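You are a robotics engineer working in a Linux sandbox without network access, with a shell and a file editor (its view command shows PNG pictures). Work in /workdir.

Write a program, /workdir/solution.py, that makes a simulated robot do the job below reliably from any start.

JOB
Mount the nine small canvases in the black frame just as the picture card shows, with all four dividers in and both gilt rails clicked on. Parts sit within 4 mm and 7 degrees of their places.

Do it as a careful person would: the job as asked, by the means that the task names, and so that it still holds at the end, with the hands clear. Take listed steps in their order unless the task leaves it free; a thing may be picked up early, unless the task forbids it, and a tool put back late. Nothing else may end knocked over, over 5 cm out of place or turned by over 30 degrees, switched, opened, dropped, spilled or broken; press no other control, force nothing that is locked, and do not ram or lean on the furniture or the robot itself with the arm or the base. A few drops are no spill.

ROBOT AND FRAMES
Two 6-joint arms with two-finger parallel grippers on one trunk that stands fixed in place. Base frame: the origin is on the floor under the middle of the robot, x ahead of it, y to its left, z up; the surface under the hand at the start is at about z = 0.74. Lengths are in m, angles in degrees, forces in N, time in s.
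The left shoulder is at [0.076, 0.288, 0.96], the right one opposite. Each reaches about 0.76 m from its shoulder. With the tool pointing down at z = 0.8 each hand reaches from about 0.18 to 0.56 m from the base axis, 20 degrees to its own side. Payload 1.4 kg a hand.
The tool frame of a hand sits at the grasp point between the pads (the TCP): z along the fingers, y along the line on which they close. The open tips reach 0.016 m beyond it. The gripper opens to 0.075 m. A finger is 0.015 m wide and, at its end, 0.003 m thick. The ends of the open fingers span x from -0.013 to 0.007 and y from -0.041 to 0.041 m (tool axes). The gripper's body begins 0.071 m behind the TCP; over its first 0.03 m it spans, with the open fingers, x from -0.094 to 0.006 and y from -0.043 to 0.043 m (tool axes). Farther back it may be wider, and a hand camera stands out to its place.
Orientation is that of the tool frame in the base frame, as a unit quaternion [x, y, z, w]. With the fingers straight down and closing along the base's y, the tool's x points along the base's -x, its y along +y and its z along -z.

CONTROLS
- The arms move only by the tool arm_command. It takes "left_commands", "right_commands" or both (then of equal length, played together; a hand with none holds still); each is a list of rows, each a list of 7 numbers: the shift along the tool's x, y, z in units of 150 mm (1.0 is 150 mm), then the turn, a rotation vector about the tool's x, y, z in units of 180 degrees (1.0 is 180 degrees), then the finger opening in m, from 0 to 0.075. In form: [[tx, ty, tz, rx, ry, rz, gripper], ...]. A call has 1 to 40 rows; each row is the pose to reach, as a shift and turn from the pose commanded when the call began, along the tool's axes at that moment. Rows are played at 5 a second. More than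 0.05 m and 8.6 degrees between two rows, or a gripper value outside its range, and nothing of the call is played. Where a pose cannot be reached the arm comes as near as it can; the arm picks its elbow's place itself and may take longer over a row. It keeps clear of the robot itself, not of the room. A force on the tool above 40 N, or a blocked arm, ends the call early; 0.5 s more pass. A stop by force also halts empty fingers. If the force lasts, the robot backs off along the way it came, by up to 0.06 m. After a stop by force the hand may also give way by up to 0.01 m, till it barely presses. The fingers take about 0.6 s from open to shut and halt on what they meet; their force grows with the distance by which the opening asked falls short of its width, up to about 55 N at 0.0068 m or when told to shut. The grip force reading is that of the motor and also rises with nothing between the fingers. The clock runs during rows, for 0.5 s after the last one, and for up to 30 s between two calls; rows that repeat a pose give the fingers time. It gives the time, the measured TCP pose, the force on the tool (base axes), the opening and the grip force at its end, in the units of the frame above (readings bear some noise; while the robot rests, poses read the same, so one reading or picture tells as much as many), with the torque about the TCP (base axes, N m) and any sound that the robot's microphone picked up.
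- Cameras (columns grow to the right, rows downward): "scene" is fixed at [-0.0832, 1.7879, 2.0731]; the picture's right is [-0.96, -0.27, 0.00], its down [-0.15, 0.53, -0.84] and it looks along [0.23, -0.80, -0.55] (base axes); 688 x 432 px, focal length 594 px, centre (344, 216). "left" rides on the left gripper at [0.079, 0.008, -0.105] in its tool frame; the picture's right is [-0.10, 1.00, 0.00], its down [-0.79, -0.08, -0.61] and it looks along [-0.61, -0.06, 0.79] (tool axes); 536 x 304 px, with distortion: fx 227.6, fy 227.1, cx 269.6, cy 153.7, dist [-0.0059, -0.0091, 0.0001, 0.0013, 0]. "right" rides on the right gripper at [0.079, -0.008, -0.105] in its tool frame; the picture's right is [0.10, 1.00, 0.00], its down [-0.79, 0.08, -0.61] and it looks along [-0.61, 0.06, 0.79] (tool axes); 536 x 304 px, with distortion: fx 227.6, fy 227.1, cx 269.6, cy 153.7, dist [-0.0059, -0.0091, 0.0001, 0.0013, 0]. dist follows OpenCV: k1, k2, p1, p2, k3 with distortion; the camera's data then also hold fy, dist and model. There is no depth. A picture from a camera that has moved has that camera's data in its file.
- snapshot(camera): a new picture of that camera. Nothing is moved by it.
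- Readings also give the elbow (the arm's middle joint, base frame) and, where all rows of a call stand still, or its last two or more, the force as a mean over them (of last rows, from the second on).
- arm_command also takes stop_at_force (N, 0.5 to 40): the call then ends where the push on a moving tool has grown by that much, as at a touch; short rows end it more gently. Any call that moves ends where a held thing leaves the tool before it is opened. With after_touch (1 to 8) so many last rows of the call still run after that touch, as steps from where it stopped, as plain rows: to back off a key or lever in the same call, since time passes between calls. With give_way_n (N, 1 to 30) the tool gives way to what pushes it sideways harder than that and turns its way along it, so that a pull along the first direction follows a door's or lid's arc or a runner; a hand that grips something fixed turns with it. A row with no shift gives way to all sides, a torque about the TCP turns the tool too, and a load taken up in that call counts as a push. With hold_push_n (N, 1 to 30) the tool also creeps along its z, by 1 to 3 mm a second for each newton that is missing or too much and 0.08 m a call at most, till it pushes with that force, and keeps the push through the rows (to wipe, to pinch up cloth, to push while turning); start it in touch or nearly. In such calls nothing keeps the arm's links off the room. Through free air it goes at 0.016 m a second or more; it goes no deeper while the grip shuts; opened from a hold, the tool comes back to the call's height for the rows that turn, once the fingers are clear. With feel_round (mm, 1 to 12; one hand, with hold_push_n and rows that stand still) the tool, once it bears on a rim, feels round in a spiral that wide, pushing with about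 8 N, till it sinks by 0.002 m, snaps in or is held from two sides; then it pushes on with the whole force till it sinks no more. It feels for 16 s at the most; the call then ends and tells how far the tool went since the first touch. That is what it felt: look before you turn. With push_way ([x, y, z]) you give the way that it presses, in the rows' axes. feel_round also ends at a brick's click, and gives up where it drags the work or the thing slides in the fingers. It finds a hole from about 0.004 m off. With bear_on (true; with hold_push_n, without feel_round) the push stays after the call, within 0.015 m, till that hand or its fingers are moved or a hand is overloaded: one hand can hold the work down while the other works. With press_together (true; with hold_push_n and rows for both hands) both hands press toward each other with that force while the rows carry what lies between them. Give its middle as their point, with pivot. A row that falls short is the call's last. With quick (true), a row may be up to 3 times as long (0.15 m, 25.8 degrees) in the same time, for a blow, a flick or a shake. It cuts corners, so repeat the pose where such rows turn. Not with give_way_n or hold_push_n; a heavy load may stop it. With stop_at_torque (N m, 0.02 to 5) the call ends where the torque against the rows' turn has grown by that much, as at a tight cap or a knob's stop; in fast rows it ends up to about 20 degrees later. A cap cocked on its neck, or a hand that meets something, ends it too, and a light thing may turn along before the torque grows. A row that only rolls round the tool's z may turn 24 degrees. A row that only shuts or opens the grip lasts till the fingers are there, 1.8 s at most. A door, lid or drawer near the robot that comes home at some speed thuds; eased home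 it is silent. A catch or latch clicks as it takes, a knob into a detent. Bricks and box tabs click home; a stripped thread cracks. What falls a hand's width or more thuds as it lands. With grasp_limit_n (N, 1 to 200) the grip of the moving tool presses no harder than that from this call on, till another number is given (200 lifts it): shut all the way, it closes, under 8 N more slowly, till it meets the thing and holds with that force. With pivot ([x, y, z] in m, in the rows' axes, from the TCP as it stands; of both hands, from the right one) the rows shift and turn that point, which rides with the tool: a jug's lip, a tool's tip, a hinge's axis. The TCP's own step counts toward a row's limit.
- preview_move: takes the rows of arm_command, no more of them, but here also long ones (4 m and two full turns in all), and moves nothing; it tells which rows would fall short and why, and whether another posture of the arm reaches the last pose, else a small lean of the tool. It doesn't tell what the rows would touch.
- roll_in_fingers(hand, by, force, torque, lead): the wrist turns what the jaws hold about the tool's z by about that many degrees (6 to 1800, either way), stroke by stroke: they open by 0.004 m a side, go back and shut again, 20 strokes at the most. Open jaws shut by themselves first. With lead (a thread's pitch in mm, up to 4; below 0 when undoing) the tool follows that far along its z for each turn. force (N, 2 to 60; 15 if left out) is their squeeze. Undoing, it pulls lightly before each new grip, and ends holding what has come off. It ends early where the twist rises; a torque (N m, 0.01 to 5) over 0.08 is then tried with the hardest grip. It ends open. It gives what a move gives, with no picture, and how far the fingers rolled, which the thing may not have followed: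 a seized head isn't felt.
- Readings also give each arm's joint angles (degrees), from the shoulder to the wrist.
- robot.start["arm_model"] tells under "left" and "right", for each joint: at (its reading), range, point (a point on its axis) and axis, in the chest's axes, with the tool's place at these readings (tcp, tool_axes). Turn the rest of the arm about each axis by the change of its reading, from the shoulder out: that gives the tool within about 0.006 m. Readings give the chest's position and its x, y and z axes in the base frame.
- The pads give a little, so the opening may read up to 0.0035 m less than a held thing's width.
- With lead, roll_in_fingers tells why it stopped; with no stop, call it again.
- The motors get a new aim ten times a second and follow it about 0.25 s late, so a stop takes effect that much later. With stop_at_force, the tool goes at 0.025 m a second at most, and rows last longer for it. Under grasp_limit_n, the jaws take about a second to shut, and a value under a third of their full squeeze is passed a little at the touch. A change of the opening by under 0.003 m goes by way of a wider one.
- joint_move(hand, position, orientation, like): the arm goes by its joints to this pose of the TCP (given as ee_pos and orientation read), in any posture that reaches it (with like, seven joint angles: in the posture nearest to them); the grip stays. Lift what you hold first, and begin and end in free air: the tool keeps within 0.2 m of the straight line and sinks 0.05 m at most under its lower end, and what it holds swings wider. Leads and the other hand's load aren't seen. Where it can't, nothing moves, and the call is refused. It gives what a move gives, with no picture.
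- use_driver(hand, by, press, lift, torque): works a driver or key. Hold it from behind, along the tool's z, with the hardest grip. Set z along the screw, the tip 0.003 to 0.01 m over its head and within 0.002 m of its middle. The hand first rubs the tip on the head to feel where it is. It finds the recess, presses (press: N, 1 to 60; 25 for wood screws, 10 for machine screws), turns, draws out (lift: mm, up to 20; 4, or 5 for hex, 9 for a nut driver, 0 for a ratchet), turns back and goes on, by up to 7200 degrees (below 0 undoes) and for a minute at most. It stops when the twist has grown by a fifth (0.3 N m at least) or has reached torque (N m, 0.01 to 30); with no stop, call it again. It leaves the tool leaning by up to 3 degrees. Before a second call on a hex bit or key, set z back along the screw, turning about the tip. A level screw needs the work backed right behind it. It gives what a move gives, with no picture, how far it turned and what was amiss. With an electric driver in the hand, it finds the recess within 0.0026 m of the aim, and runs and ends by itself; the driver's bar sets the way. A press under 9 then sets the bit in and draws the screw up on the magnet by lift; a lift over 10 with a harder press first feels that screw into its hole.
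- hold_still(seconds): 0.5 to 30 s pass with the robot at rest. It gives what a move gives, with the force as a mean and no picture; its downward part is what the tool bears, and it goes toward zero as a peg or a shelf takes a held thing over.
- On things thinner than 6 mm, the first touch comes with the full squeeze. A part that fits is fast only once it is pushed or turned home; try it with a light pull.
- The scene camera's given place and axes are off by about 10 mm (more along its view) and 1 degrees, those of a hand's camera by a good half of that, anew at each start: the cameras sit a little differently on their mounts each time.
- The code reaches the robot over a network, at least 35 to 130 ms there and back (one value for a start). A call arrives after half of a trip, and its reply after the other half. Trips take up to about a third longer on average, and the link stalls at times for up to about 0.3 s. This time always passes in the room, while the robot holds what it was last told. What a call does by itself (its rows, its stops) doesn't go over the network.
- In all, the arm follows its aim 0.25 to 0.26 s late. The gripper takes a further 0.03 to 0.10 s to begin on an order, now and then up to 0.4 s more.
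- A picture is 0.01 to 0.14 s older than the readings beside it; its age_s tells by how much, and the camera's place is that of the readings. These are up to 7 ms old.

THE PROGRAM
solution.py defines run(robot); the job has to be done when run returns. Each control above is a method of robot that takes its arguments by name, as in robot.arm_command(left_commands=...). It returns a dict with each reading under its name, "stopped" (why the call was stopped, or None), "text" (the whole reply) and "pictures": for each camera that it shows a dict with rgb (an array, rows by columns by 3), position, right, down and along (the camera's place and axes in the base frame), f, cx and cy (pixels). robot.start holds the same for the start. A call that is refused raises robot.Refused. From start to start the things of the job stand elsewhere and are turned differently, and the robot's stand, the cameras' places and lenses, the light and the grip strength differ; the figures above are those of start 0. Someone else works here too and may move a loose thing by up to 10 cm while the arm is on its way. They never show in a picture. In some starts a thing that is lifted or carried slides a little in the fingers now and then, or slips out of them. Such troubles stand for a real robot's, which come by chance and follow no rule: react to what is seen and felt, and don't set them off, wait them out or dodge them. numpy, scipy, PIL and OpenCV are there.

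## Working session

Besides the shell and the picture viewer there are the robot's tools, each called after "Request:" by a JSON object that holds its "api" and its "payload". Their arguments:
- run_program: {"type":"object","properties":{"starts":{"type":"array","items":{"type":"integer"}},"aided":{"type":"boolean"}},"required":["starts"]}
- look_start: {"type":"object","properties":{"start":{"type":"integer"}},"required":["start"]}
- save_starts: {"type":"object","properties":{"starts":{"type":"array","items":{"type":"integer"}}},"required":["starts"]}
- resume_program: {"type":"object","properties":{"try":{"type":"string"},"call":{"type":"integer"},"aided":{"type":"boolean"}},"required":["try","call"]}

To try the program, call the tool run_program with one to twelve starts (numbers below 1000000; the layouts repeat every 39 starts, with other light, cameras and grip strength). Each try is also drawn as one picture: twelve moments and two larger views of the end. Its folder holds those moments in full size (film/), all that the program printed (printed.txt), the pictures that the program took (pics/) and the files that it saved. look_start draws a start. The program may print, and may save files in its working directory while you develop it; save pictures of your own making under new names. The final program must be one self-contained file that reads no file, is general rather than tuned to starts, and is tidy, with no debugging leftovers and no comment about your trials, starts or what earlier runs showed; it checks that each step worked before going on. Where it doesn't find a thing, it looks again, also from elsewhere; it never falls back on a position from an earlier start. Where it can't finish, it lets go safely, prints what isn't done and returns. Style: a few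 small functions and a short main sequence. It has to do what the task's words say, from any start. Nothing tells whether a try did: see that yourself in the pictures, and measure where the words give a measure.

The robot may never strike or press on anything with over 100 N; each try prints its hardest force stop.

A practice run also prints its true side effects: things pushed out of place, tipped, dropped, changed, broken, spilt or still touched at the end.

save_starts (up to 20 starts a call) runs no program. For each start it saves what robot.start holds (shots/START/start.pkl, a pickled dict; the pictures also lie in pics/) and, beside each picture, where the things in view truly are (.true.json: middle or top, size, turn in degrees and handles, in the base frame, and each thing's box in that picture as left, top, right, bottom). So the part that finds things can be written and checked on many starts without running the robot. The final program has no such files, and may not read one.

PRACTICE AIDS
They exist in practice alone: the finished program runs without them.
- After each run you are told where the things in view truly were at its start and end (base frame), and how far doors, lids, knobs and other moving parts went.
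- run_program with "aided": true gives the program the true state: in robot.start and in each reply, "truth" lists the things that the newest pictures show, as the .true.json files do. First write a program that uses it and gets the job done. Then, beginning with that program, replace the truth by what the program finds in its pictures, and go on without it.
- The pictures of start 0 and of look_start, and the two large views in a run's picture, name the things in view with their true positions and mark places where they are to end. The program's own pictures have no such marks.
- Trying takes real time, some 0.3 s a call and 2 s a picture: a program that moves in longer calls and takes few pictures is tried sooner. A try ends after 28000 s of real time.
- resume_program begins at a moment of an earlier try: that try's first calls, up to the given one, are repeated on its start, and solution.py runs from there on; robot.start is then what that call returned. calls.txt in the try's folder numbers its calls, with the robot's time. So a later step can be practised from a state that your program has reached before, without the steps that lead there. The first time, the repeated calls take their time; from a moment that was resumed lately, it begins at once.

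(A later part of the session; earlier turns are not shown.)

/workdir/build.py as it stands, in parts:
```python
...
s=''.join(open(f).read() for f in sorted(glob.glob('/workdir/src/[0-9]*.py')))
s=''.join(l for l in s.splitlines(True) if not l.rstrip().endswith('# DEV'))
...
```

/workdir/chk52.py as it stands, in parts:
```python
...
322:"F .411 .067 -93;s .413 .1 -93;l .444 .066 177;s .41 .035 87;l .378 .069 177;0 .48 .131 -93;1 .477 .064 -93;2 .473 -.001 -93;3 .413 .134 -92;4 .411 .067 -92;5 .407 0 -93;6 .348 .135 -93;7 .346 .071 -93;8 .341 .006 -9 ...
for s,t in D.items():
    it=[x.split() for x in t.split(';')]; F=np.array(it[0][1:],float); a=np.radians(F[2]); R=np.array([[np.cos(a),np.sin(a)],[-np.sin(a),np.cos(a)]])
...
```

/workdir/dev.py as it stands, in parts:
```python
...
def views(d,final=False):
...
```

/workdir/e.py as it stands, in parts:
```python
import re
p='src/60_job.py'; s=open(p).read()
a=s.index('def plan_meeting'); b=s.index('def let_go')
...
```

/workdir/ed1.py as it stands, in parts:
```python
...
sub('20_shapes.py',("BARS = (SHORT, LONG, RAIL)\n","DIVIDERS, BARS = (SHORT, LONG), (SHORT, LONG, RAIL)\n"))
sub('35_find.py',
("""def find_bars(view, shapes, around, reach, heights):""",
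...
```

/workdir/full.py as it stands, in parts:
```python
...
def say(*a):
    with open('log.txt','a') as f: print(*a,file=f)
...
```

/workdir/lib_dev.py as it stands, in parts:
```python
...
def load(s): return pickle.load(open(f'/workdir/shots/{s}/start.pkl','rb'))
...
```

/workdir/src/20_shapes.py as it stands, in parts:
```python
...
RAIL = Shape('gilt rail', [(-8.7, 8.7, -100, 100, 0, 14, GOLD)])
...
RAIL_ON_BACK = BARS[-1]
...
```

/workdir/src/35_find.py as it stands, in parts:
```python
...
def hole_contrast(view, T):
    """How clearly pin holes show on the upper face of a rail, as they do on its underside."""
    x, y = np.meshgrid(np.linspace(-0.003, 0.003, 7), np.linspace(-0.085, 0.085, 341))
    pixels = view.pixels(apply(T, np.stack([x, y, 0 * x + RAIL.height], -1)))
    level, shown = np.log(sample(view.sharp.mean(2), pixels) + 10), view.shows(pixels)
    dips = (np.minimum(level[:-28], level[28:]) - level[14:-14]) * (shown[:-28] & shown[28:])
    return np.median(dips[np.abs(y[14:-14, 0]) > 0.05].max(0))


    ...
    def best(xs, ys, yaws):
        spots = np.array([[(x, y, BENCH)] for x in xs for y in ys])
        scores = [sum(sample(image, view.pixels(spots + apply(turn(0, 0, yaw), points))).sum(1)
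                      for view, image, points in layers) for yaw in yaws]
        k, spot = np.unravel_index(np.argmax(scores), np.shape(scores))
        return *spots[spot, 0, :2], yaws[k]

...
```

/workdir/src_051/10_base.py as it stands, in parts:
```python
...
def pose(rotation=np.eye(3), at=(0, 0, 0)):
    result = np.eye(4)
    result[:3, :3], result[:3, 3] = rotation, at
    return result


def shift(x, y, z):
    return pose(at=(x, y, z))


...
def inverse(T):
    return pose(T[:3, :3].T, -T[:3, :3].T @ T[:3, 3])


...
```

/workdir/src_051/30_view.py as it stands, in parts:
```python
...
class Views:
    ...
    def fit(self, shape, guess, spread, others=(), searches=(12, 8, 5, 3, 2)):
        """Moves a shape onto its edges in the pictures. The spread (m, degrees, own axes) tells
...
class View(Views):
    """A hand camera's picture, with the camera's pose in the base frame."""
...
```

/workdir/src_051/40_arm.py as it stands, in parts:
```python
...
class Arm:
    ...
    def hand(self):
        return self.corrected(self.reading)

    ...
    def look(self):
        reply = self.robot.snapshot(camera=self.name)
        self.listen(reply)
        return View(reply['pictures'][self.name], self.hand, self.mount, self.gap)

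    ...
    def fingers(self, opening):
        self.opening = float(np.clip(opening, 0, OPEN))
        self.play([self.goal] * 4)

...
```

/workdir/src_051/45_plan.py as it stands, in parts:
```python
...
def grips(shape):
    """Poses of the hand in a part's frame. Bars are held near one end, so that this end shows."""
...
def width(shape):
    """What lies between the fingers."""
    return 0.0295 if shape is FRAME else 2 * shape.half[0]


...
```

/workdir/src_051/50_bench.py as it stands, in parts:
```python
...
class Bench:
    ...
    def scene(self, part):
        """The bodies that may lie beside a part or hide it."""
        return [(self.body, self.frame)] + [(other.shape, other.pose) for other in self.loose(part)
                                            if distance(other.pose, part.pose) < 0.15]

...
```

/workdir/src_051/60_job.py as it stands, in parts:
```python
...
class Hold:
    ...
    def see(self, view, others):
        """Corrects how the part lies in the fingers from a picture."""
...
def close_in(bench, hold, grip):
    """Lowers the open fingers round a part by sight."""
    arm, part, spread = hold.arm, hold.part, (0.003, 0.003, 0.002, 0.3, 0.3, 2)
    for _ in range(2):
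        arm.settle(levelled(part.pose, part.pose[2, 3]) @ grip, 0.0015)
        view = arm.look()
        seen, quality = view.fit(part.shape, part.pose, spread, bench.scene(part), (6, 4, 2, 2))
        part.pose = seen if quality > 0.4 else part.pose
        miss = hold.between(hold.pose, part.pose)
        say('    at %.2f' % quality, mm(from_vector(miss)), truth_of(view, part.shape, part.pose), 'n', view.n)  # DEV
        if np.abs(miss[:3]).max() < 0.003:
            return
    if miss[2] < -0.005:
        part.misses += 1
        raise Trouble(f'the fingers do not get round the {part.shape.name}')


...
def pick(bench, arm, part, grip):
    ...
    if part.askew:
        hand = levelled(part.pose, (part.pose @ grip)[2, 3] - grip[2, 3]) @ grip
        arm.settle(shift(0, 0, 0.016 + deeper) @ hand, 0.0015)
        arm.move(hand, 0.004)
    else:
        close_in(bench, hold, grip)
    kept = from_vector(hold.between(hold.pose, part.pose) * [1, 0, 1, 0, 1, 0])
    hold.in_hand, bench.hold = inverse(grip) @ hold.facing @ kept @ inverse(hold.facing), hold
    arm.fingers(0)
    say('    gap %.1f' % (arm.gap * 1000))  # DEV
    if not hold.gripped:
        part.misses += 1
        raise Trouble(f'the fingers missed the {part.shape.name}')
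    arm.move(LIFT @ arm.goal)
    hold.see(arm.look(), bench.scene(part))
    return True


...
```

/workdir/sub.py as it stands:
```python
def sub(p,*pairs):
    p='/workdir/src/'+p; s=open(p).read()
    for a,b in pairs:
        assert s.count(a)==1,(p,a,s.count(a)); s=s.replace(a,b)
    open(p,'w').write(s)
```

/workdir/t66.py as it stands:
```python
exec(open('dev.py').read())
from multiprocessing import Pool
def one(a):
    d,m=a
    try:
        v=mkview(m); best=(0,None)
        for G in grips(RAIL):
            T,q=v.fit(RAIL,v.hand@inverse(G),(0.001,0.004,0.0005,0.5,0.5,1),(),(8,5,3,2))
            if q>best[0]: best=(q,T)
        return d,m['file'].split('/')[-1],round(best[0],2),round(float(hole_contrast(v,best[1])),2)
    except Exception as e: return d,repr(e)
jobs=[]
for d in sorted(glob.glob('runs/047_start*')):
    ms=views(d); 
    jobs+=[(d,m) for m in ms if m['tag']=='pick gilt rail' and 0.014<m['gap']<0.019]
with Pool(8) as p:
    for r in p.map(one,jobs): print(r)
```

```bash
cd /workdir && cat > t67.py <<'E'
exec(open('dev.py').read())
from multiprocessing import Pool
M={m['arm']:m['mount'] for m in views('runs/047_start141')}
def one(f):
    j=json.load(open(f[:-4]+'.json')); rgb=cv2.imread(f)[...,::-1].copy(); arm=f.split('_')[-1][:-4]
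    cam=pose(Rotation.from_matrix(np.array([j['right'],j['down'],j['along']]).T).as_matrix(),j['position'])
    v=View(dict(j,rgb=rgb),cam@inverse(M[arm]),M[arm],0.0162); best=(0,None)
    for G in grips(RAIL)[:5]:
      for dx in (-0.003,0,0.003):
        T,q=v.fit(RAIL,v.hand@inverse(G)@shift(dx,0,0),(0.002,0.004,0.001,1,1,1.5),(),(10,8,5,3,2))
        if q>best[0]: best=(q,T)
    return f[5:],round(float(best[0]),2),round(float(hole_contrast(v,best[1])),2)
jobs=[f'runs/053_start{s}/pics/{n}_right.png' for s,ns in ((325,(1858,1872,1895,1902)),(326,(1681,1692,1708,1718)),(327,(1606,1617,1640,1647))) for n in ns]
with Pool(8) as p:
    for r in p.map(one,jobs): print(r)
E
timeout 60 python3 t67.py; python3 - <<'E'
import glob,cv2,numpy as np
def sheet(s,lo,hi,n,name):
    fs=sorted(glob.glob(f'runs/053_start{s}/pics/*.png'),key=lambda f:int(f.split('/')[-1].split('_')[0]))
    fs=[f for f in fs if lo<=int(f.split('/')[-1].split('_')[0])<=hi]
    fs=[fs[i] for i in np.linspace(0,len(fs)-1,n).astype(int)]
    ims=[]
    for f in fs:
        im=cv2.resize((255*(cv2.imread(f)/255.)**0.7).astype(np.uint8),None,fx=0.6,fy=0.6,interpolation=cv2.INTER_AREA)
        cv2.putText(im,f.split('/')[-1],(5,15),0,0.5,(0,255,255),1); ims.append(im)
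    cv2.imwrite(name,np.vstack([np.hstack(ims[i:i+6]) for i in range(0,n,6)]))
sheet(327,560,800,48,'v/a327.png'); sheet(333,100,800,48,'v/a333.png')
E
```

```text
('053_start325/pics/1858_right.png', 0.64, 1.34)
('053_start325/pics/1872_right.png', 0.54, 1.33)
('053_start325/pics/1895_right.png', 0.58, 0.61)
('053_start325/pics/1902_right.png', 0.48, 0.88)
('053_start326/pics/1681_right.png', 0.84, 0.69)
('053_start326/pics/1692_right.png', 0.84, 0.6)
('053_start326/pics/1708_right.png', 0.87, 0.06)
('053_start326/pics/1718_right.png', 0.84, 0.53)
('053_start327/pics/1606_right.png', 0.61, 0.1)
('053_start327/pics/1617_right.png', 0.65, 0.6)
('053_start327/pics/1640_right.png', 0.71, 0.09)
('053_start327/pics/1647_right.png', 0.63, 0.09)
```

View /workdir/v/a327.png

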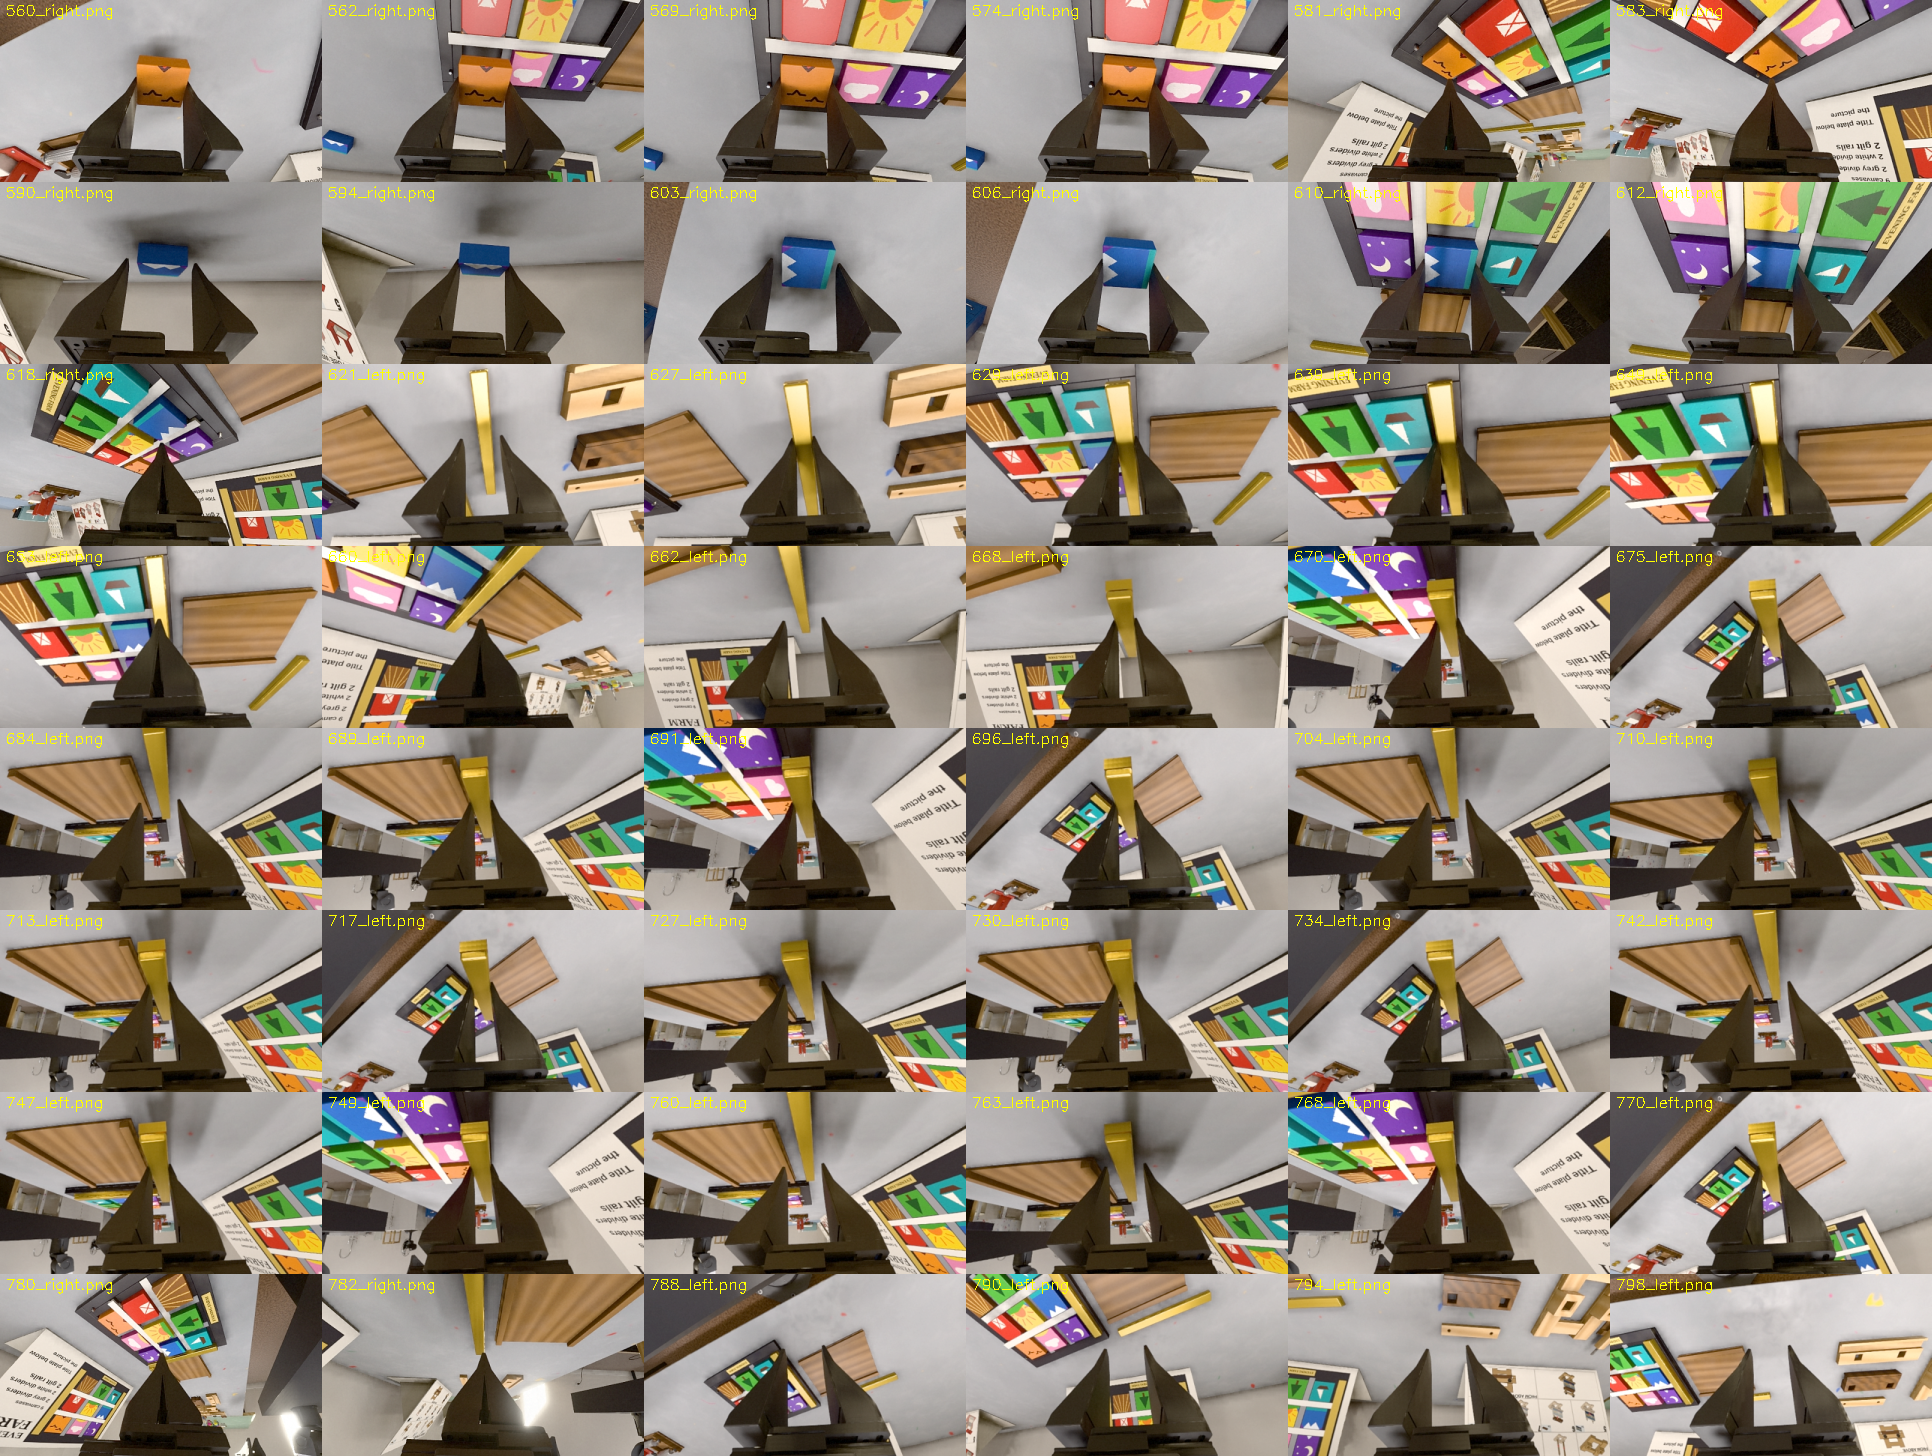

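View /workdir/v/a333.png

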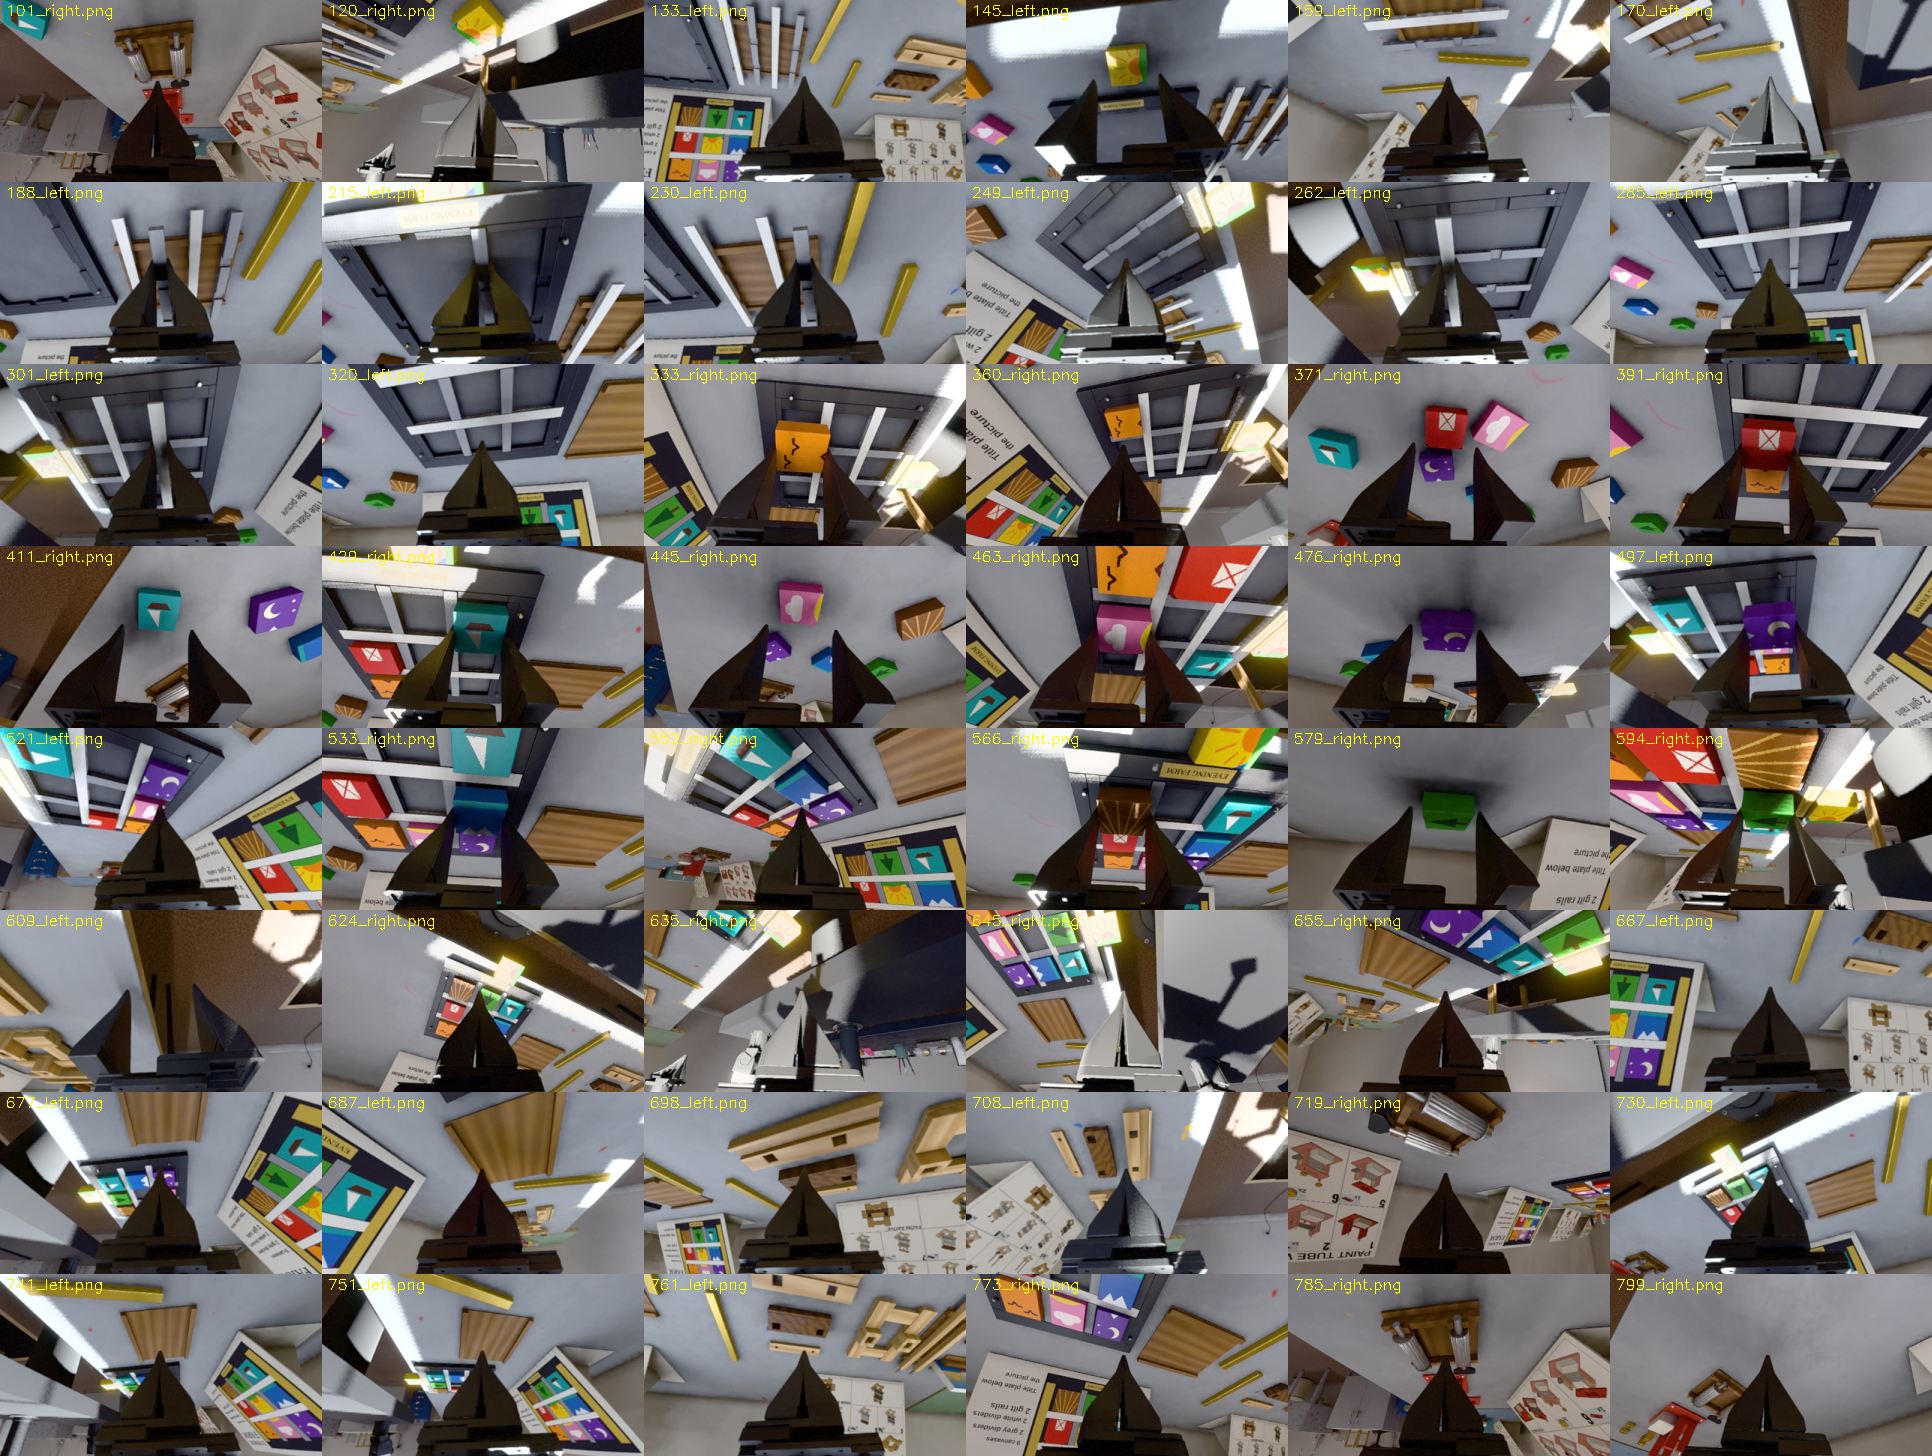

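```bash
cd /workdir && python3 - <<'E'
from sub import sub
sub('35_find.py',("np.linspace(-0.003, 0.003, 7), np.linspace(-0.085, 0.085, 341)","np.linspace(-0.004, 0.004, 9), np.linspace(-0.09, 0.09, 361)"),
("    return np.median(dips[np.abs(y[14:-14, 0]) > 0.05].max(0))","    return np.sort(dips.max(0))[-4]"))
sub('60_job.py',("""    arm.fingers(0)
    say('    gap %.1f' % (arm.gap * 1000))  # DEV
""","""    arm.fingers(0)
    say('    gap %.1f' % (arm.gap * 1000))  # DEV
    if part.shape.upright is RAIL and arm.gap > width(RAIL) - 0.0025:
        hold.shape = part.shape = RAIL
"""),
("""    hold.see(arm.look(), bench.scene(part))
    return True
""","""    view = arm.look()
    hold.see(view, bench.scene(part))
    if hold.shape is RAIL and hole_contrast(view, hold.pose) > 0.35:
        hold.shape = part.shape = RAIL_ON_BACK
    return True
"""))
E
python3 build.py; sed -i 's/for r in p.map(one,jobs): print(r)/print(sorted(r[-1] for r in p.map(one,jobs)))/' t66.py t67.py; timeout 40 python3 t66.py; timeout 40 python3 t67.py; sed -n '/^def width/,+3p;/^def plan_hop/,$p' src/45_plan.py; python3 lint.py | grep -i "hole\|RAIL_ON\|pick"
```

```text
2263 lines; longest 100 over 100: 0
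[0.03, 0.03, 0.03, 0.04, 0.04, 0.05, 0.05, 0.05, 0.05, 0.05, 0.05, 0.06, 0.06, 0.06, 0.07, 0.07, 0.07, 0.08, 0.08, 0.09, 0.09, 0.1, 0.1, 0.1, 0.11, 0.12, 0.12, 0.13, 0.13, 0.16, 0.16, 0.22]
[0.09, 0.1, 0.59, 0.6, 0.69, 0.73, 0.87, 0.88, 1.33, 1.34, 1.52, 1.56]
def width(shape):
    """What lies between the fingers."""
    return 0.0295 if shape is FRAME else 2 * shape.half[0]

def plan_hop(arms, shape, now, goals, spots, obstacles, failures):
    """The first move on the cheapest way from now to one of the goals, maybe by way of spots
    where the part is set down and taken anew: (cost, arm, grip, target, is it the goal).
    The more failures there were, the more the choice of grip is varied."""
    options = [(arm, G) for arm in arms for G in grips(shape)]
    first, last = np.zeros((2, len(options)))
    ends, between = np.zeros(len(options), int), np.zeros((len(options), len(spots)))
    for k, (arm, G) in enumerate(options):
        cramped = intrusion(now @ G, hand_points(width(shape) + 0.012), obstacles)
        first[k] = effort(arm, now @ G) + max(cramped + 0.003, 0) / 0.001
        hands = np.array(goals) @ G
        far = np.maximum(np.linalg.norm(hands[:, :2, 3] - arm.base[:2], axis=1) - 0.52, 0)
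        at_goals = 2 * effort(arm, hands) + (shape in DIVIDERS) * far / 0.015
        last[k], ends[k] = at_goals.min(), at_goals.argmin()
        between[k] = effort(arm, np.array(spots) @ G) if len(spots) else 0
    ahead = np.full(len(spots), np.inf)
    for _ in range(3):
        onward = np.minimum(last, (between + ahead).min(1, initial=np.inf))
        ahead = 2 + (between + onward[:, None]).min(0)
    total = first[:, None] + np.c_[last, between + ahead]
    whim = max(failures - 1, 0) * np.random.default_rng(failures).random((len(options), 1))
    k, way = np.unravel_index(np.argmin(total + whim), total.shape)
    return total[k, way], *options[k], spots[way - 1] if way else goals[ends[k]], way == 0
long pick 32
```

```bash
cd /workdir && sed -i 's/hole_contrast(view, hold.pose) > 0.35/hole_contrast(view, hold.pose) > 0.4/' src/60_job.py && python3 build.py && cp final.py solution.py && rm -rf src_054 && cp -r src src_054 && diff runs/053_start323/solution.py solution.py; python3 -c "
import solution as s
print(s.RAIL_ON_BACK.upright is s.RAIL, s.RAIL_ON_BACK.tipped, s.width(s.RAIL))"
```

```text
2263 lines; longest 100 over 100: 0
270a271
> RAIL_ON_BACK = BARS[-1]
637a639,647
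> def hole_contrast(view, T):
>     """How clearly pin holes show on the upper face of a rail, as they do on its underside."""
>     x, y = np.meshgrid(np.linspace(-0.004, 0.004, 9), np.linspace(-0.09, 0.09, 361))
>     pixels = view.pixels(apply(T, np.stack([x, y, 0 * x + RAIL.height], -1)))
>     level, shown = np.log(sample(view.sharp.mean(2), pixels) + 10), view.shows(pixels)
>     dips = (np.minimum(level[:-28], level[28:]) - level[14:-14]) * (shown[:-28] & shown[28:])
>     return np.sort(dips.max(0))[-4]
> 
> 
696c706,707
<             ways = [(shape, 0) for shape in BARS if shape.upright is bar] + [(bar, 35), (bar, -35)]
---
>             ways = [(bar, 35), (bar, -35)] + [(shape, 0) for shape in BARS
>                                               if shape.upright is bar and shape is not RAIL_ON_BACK]
1761a1773,1774
>     if part.shape.upright is RAIL and arm.gap > width(RAIL) - 0.0025:
>         hold.shape = part.shape = RAIL
1766c1779,1782
<     hold.see(arm.look(), bench.scene(part))
---
>     view = arm.look()
>     hold.see(view, bench.scene(part))
>     if hold.shape is RAIL and hole_contrast(view, hold.pose) > 0.4:
>         hold.shape = part.shape = RAIL_ON_BACK
True 180 0.0174
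```

Request:
{"api": "run_program", "payload": {"starts": [335,336,337,338]}}

```text
start 335: the program ran to its end; ended at 1280 s after 565 calls; force stops 0; side effects: none; picture: runs/054_start335/film.png
truly, at the start (base frame, m): floater frame middle [0.388, -0.085, 0.751], turned -90.0 degrees; short divider middle [0.383, 0.218, 0.757], turned -91.0 degrees; long divider middle [0.382, 0.174, 0.757], turned -91.0 degrees; short divider middle [0.381, 0.13, 0.757], turned -91.0 degrees; long divider middle [0.38, 0.086, 0.757], turned -91.0 degrees; moon canvas middle [0.608, -0.274, 0.751], turned 115.0 degrees; cloud canvas middle [0.266, -0.512, 0.751], turned 58.0 degrees; bird canvas middle [0.4, -0.255, 0.751], turned 71.0 degrees; mountain canvas middle [0.47, -0.498, 0.751], turned -155.0 degrees; sun canvas middle [0.298, -0.27, 0.751], turned 18.0 degrees; barn canvas middle [0.406, -0.402, 0.751], turned -173.0 degrees; lake canvas middle [0.213, -0.305, 0.751], turned -142.0 degrees; tree canvas middle [0.513, -0.307, 0.751], turned 153.0 degrees; field canvas middle [0.212, -0.201, 0.751], turned -126.0 degrees; gilt rail middle [0.369, 0.275, 0.747], turned -89.0 degrees; gilt rail middle [0.536, 0.375, 0.747], turned -104.0 degrees
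truly, at the end (base frame, m): floater frame middle [0.384, -0.084, 0.751], turned -90.0 degrees; short divider middle [0.384, -0.116, 0.751], turned -90.0 degrees; long divider middle [0.417, -0.084, 0.751], turned -180.0 degrees; short divider middle [0.384, -0.051, 0.751], turned -90.0 degrees; long divider middle [0.351, -0.084, 0.751], turned -180.0 degrees; moon canvas middle [0.448, -0.018, 0.757], turned -90.0 degrees; cloud canvas middle [0.449, -0.083, 0.757], turned -90.0 degrees; bird canvas middle [0.449, -0.151, 0.757], turned -90.0 degrees; mountain canvas middle [0.383, -0.019, 0.757], turned -90.0 degrees; sun canvas middle [0.384, -0.084, 0.757], turned -90.0 degrees; barn canvas middle [0.384, -0.149, 0.757], turned -90.0 degrees; lake canvas middle [0.317, -0.019, 0.757], turned -90.0 degrees; tree canvas middle [0.318, -0.084, 0.757], turned -90.0 degrees; field canvas middle [0.318, -0.148, 0.757], turned -90.0 degrees; gilt rail middle [0.384, 0.024, 0.763], turned -90.0 degrees; gilt rail middle [0.384, -0.192, 0.763], turned 90.0 degrees
A step is taken again: the fingers missed the tree canvas
All parts are mounted, and both rails are clicked on.

start 336: the program ran to its end; ended at 1352 s after 569 calls; force stops 0; side effects: none; picture: runs/054_start336/film.png
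truly, at the start (base frame, m): floater frame middle [0.448, 0.006, 0.751], turned -80.0 degrees; short divider middle [0.477, 0.319, 0.757], turned -93.0 degrees; long divider middle [0.475, 0.275, 0.757], turned -93.0 degrees; short divider middle [0.472, 0.231, 0.757], turned -93.0 degrees; long divider middle [0.47, 0.187, 0.757], turned -93.0 degrees; moon canvas middle [0.304, -0.443, 0.751], turned 125.0 degrees; cloud canvas middle [0.429, -0.419, 0.751], turned 81.0 degrees; bird canvas middle [0.458, -0.222, 0.751], turned 37.0 degrees; mountain canvas middle [0.554, -0.432, 0.751], turned 15.0 degrees; sun canvas middle [0.374, -0.292, 0.751], turned -20.0 degrees; barn canvas middle [0.556, -0.257, 0.751], turned 170.0 degrees; lake canvas middle [0.671, -0.227, 0.751], turned 80.0 degrees; tree canvas middle [0.65, -0.334, 0.751], turned 171.0 degrees; field canvas middle [0.332, -0.197, 0.751], turned 45.0 degrees; gilt rail middle [0.483, 0.384, 0.747], turned -87.0 degrees; gilt rail middle [0.416, 0.464, 0.747], turned -114.0 degrees
truly, at the end (base frame, m): floater frame middle [0.391, -0.012, 0.751], turned -79.0 degrees; short divider middle [0.397, -0.044, 0.751], turned -79.0 degrees; long divider middle [0.423, -0.005, 0.751], turned -169.0 degrees; short divider middle [0.384, 0.02, 0.751], turned -79.0 degrees; long divider middle [0.358, -0.018, 0.751], turned -169.0 degrees; moon canvas middle [0.444, 0.065, 0.757], turned -78.0 degrees; cloud canvas middle [0.454, 0.001, 0.757], turned -79.0 degrees; bird canvas middle [0.467, -0.064, 0.757], turned -79.0 degrees; mountain canvas middle [0.377, 0.052, 0.757], turned -79.0 degrees; sun canvas middle [0.39, -0.012, 0.757], turned -79.0 degrees; barn canvas middle [0.402, -0.077, 0.757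], turned -79.0 degrees; lake canvas middle [0.312, 0.039, 0.757], turned -80.0 degrees; tree canvas middle [0.325, -0.025, 0.757], turned -79.0 degrees; field canvas middle [0.338, -0.088, 0.757], turned -79.0 degrees; gilt rail middle [0.37, 0.094, 0.763], turned -79.0 degrees; gilt rail middle [0.411, -0.118, 0.763], turned -79.0 degrees
All parts are mounted, and both rails are clicked on.

start 337: the program ran to its end; ended at 1420 s after 613 calls; force stops 0; side effects: none; picture: runs/054_start337/film.png
truly, at the start (base frame, m): floater frame middle [0.444, -0.053, 0.751], turned -91.0 degrees; short divider middle [0.335, 0.265, 0.757], turned -87.0 degrees; long divider middle [0.337, 0.221, 0.757], turned -87.0 degrees; short divider middle [0.34, 0.177, 0.757], turned -87.0 degrees; long divider middle [0.343, 0.133, 0.757], turned -87.0 degrees; moon canvas middle [0.353, -0.262, 0.751], turned 83.0 degrees; cloud canvas middle [0.401, -0.453, 0.751], turned 101.0 degrees; bird canvas middle [0.553, -0.375, 0.751], turned -173.0 degrees; mountain canvas middle [0.264, -0.188, 0.751], turned 160.0 degrees; sun canvas middle [0.457, -0.262, 0.751], turned -92.0 degrees; barn canvas middle [0.382, -0.368, 0.751], turned -121.0 degrees; lake canvas middle [0.714, -0.246, 0.751], turned 163.0 degrees; tree canvas middle [0.545, -0.295, 0.751], turned -20.0 degrees; field canvas middle [0.587, -0.457, 0.751], turned 60.0 degrees; gilt rail middle [0.44, 0.446, 0.747], turned 112.0 degrees; gilt rail middle [0.576, 0.341, 0.747], turned 88.0 degrees
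truly, at the end (base frame, m): floater frame middle [0.406, -0.031, 0.751], turned -90.0 degrees; short divider middle [0.406, -0.063, 0.751], turned -90.0 degrees; long divider middle [0.439, -0.03, 0.751], turned -180.0 degrees; short divider middle [0.406, 0.002, 0.751], turned -90.0 degrees; long divider middle [0.374, -0.031, 0.751], turned -180.0 degrees; moon canvas middle [0.472, 0.036, 0.757], turned -90.0 degrees; cloud canvas middle [0.471, -0.03, 0.757], turned -90.0 degrees; bird canvas middle [0.471, -0.095, 0.757], turned -90.0 degrees; mountain canvas middle [0.405, 0.034, 0.757], turned -90.0 degrees; sun canvas middle [0.406, -0.031, 0.757], turned -90.0 degrees; barn canvas middle [0.406, -0.098, 0.757], turned -89.0 degrees; lake canvas middle [0.34, 0.033, 0.757], turned -89.0 degrees; tree canvas middle [0.341, -0.031, 0.757], turned -90.0 degrees; field canvas middle [0.34, -0.095, 0.757], turned -90.0 degrees; gilt rail middle [0.407, -0.139, 0.763], turned -89.0 degrees; gilt rail middle [0.406, 0.077, 0.763], turned 90.0 degrees
A step is taken again: the right arm is stopped: stopped in row 17 (right hand): the held thing left the tool; the commanded pose is now the measured one
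All parts are mounted, and both rails are clicked on.

start 338: the program ran to its end; ended at 1243 s after 540 calls; force stops 0; side effects: none; picture: runs/054_start338/film.png
truly, at the start (base frame, m): floater frame middle [0.458, 0.024, 0.751], turned -91.0 degrees; short divider middle [0.489, 0.335, 0.757], turned -106.0 degrees; long divider middle [0.476, 0.293, 0.757], turned -106.0 degrees; short divider middle [0.464, 0.251, 0.757], turned -106.0 degrees; long divider middle [0.452, 0.209, 0.757], turned -106.0 degrees; moon canvas middle [0.421, -0.391, 0.751], turned 100.0 degrees; cloud canvas middle [0.3, -0.425, 0.751], turned 25.0 degrees; bird canvas middle [0.267, -0.029, 0.751], turned 44.0 degrees; mountain canvas middle [0.543, -0.156, 0.751], turned 33.0 degrees; sun canvas middle [0.443, -0.179, 0.751], turned 19.0 degrees; barn canvas middle [0.429, -0.311, 0.751], turned 92.0 degrees; lake canvas middle [0.528, -0.263, 0.751], turned -88.0 degrees; tree canvas middle [0.271, -0.253, 0.751], turned -76.0 degrees; field canvas middle [0.563, -0.392, 0.751], turned 160.0 degrees; gilt rail middle [0.363, 0.502, 0.747], turned -88.0 degrees; gilt rail middle [0.516, 0.414, 0.747], turned -94.0 degrees
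truly, at the end (base frame, m): floater frame middle [0.389, -0.011, 0.751], turned -89.0 degrees; short divider middle [0.39, -0.044, 0.751], turned -89.0 degrees; long divider middle [0.422, -0.011, 0.751], turned -179.0 degrees; short divider middle [0.389, 0.021, 0.751], turned -89.0 degrees; long divider middle [0.357, -0.012, 0.751], turned -179.0 degrees; moon canvas middle [0.454, 0.055, 0.757], turned -89.0 degrees; cloud canvas middle [0.455, -0.011, 0.757], turned -88.0 degrees; bird canvas middle [0.455, -0.077, 0.757], turned -89.0 degrees; mountain canvas middle [0.388, 0.053, 0.757], turned -89.0 degrees; sun canvas middle [0.389, -0.012, 0.757], turned -89.0 degrees; barn canvas middle [0.389, -0.077, 0.757], turned -89.0 degrees; lake canvas middle [0.322, 0.052, 0.757], turned -89.0 degrees; tree canvas middle [0.323, -0.013, 0.757], turned -89.0 degrees; field canvas middle [0.323, -0.076, 0.757], turned -89.0 degrees; gilt rail middle [0.391, -0.119, 0.763], turned -89.0 degrees; gilt rail middle [0.388, 0.097, 0.763], turned -89.0 degrees
All parts are mounted, and both rails are clicked on.
```

```bash
cd /workdir && python3 - <<'E'
src=open('chk52.py').read(); tail=src[src.index('for s,t in D.items()'):]
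import numpy as np
D={
323:"F .392 .02 -89;s .393 -.013 -89;l .424 .021 -179;s .391 .052 -89;l .359 .019 -179;0 .456 .087 -89;1 .459 .021 -88;2 .458 -.044 -89;3 .39 .086 -89;4 .392 .019 -89;5 .393 -.047 -89;6 .324 .083 -89;7 .325 .018 -89;8 .328 -.046 -89;r .39 .128 -89;r .394 -.088 91",
324:"F .411 -.049 -97;s .407 -.081 -97;l .443 -.053 173;s .414 -.017 -97;l .377 -.045 173;0 .482 .008 -97;1 .475 -.057 -97;2 .468 -.122 -96;3 .418 .015 -97;4 .41 -.049 -97;5 .403 -.114 -96;6 .351 .023 -97;7 .345 -.042 -97;8 .337 -.105 -96;r .423 .058 83;r .398 -.156 84",
328:"F .383 .003 -93;s .382 -.03 -93;l .416 .001 177;s .385 .035 -92;l .35 .004 177;0 .452 .066 -93;1 .45 -.001 -93;2 .446 -.067 -92;3 .386 .069 -92;4 .382 .002 -93;5 .379 -.064 -92;6 .319 .07 -92;7 .318 .005 -93;8 .315 -.059 -92;r .388 .11 -93;r .379 -.105 -93",
329:"F .393 -.084 -89;s .393 -.116 -89;l .425 -.083 -179;s .392 -.051 -89;l .359 -.085 1;0 .457 -.018 -88;1 .457 -.083 -89;2 .458 -.15 -89;3 .392 -.019 -89;4 .393 -.084 -90;5 .392 -.151 -89;6 .326 -.021 -89;7 .326 -.086 -89;8 .327 -.15 -89;r .391 .024 -89;r .395 -.192 -89",
330:"F .368 -.044 -91;s .367 -.077 -91;l .401 -.045 179;s .369 -.012 -91;l .335 -.043 179;0 .435 .02 -91;1 .433 -.046 -91;2 .433 -.112 -92;3 .369 .02 -92;4 .367 -.045 -91;5 .366 -.11 -91;6 .303 .022 -91;7 .301 -.043 -91;8 .3 -.107 -91;r .37 .064 -91;r .365 -.152 -91",
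331:"F .388 .039 -90;s .388 .006 -90;l .421 .038 180;s .388 .071 -90;l .355 .038 180;0 .453 .105 -90;1 .453 .038 -91;2 .453 -.028 -90;3 .388 .105 -90;4 .387 .039 -90;5 .386 -.028 -90;6 .322 .103 -90;7 .321 .038 -90;8 .321 -.026 -90;r .388 .147 90;r .388 -.069 -90",
332:"F .385 -.079 -93;s .384 -.111 -93;l .418 -.081 177;s .387 -.046 -93;l .352 -.077 177;0 .454 -.016 -93;1 .45 -.082 -93;2 .447 -.148 -93;3 .388 -.013 -92;4 .385 -.078 -93;5 .382 -.144 -93;6 .321 -.011 -93;7 .319 -.075 -93;8 .316 -.14 -92;r .39 .029 -93;r .38 -.187 -93",
334:"F .404 -.142 -91;s .404 -.109 -91;l .437 -.142 -1;s .403 -.174 89;l .37 -.141 -1;0 .47 -.077 -91;1 .469 -.143 -91;2 .468 -.209 -91;3 .403 -.077 -91;4 .403 -.141 -91;5 .401 -.208 -91;6 .338 -.076 -91;7 .337 -.14 -91;8 .336 -.205 -91;r .406 -.034 -91;r .402 -.25 89",
335:"F .384 -.084 -90;s .384 -.116 -90;l .417 -.084 -180;s .384 -.051 -90;l .351 -.084 -180;0 .448 -.018 -90;1 .449 -.083 -90;2 .449 -.151 -90;3 .383 -.019 -90;4 .384 -.084 -90;5 .384 -.149 -90;6 .317 -.019 -90;7 .318 -.084 -90;8 .318 -.148 -90;r .384 .024 -90;r .384 -.192 90",
336:"F .391 -.012 -79;s .397 -.044 -79;l .423 -.005 -169;s .384 .02 -79;l .358 -.018 -169;0 .444 .065 -78;1 .454 .001 -79;2 .467 -.064 -79;3 .377 .052 -79;4 .39 -.012 -79;5 .402 -.077 -79;6 .312 .039 -80;7 .325 -.025 -79;8 .338 -.088 -79;r .37 .094 -79;r .411 -.118 -79",
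337:"F .406 -.031 -90;s .406 -.063 -90;l .439 -.03 -180;s .406 .002 -90;l .374 -.031 -180;0 .472 .036 -90;1 .471 -.03 -90;2 .471 -.095 -90;3 .405 .034 -90;4 .406 -.031 -90;5 .406 -.098 -89;6 .34 .033 -89;7 .341 -.031 -90;8 .34 -.095 -90;r .407 -.139 -89;r .406 .077 90",
338:"F .389 -.011 -89;s .39 -.044 -89;l .422 -.011 -179;s .389 .021 -89;l .357 -.012 -179;0 .454 .055 -89;1 .455 -.011 -88;2 .455 -.077 -89;3 .388 .053 -89;4 .389 -.012 -89;5 .389 -.077 -89;6 .322 .052 -89;7 .323 -.013 -89;8 .323 -.076 -89;r .391 -.119 -89;r .388 .097 -89"}
exec(tail)
E
cmp solution.py runs/054_start338/solution.py && cmp solution.py final.py && echo "solution.py is the file that ran"; grep -c "open(\|truth\|DEV" solution.py
```

```text
323 15 parts; worst mm (np.float64(2.0), '6') worst deg 1.0
324 15 parts; worst mm (np.float64(3.0), '6') worst deg 1.0
328 15 parts; worst mm (np.float64(2.8), '6') worst deg 1.0
329 15 parts; worst mm (np.float64(2.4), '5') worst deg 1.0
330 15 parts; worst mm (np.float64(2.0), '8') worst deg 1.0
331 15 parts; worst mm (np.float64(2.2), '5') worst deg 1.0
332 15 parts; worst mm (np.float64(2.1), '6') worst deg 1.0
334 15 parts; worst mm (np.float64(2.4), '3') worst deg 0
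335 15 parts; worst mm (np.float64(2.0), '8') worst deg 0
336 15 parts; worst mm (np.float64(2.0), '6') worst deg 1.0
337 15 parts; worst mm (np.float64(2.2), '2') worst deg 1.0
338 15 parts; worst mm (np.float64(2.4), '8') worst deg 1.0
solution.py is the file that ran
0
```

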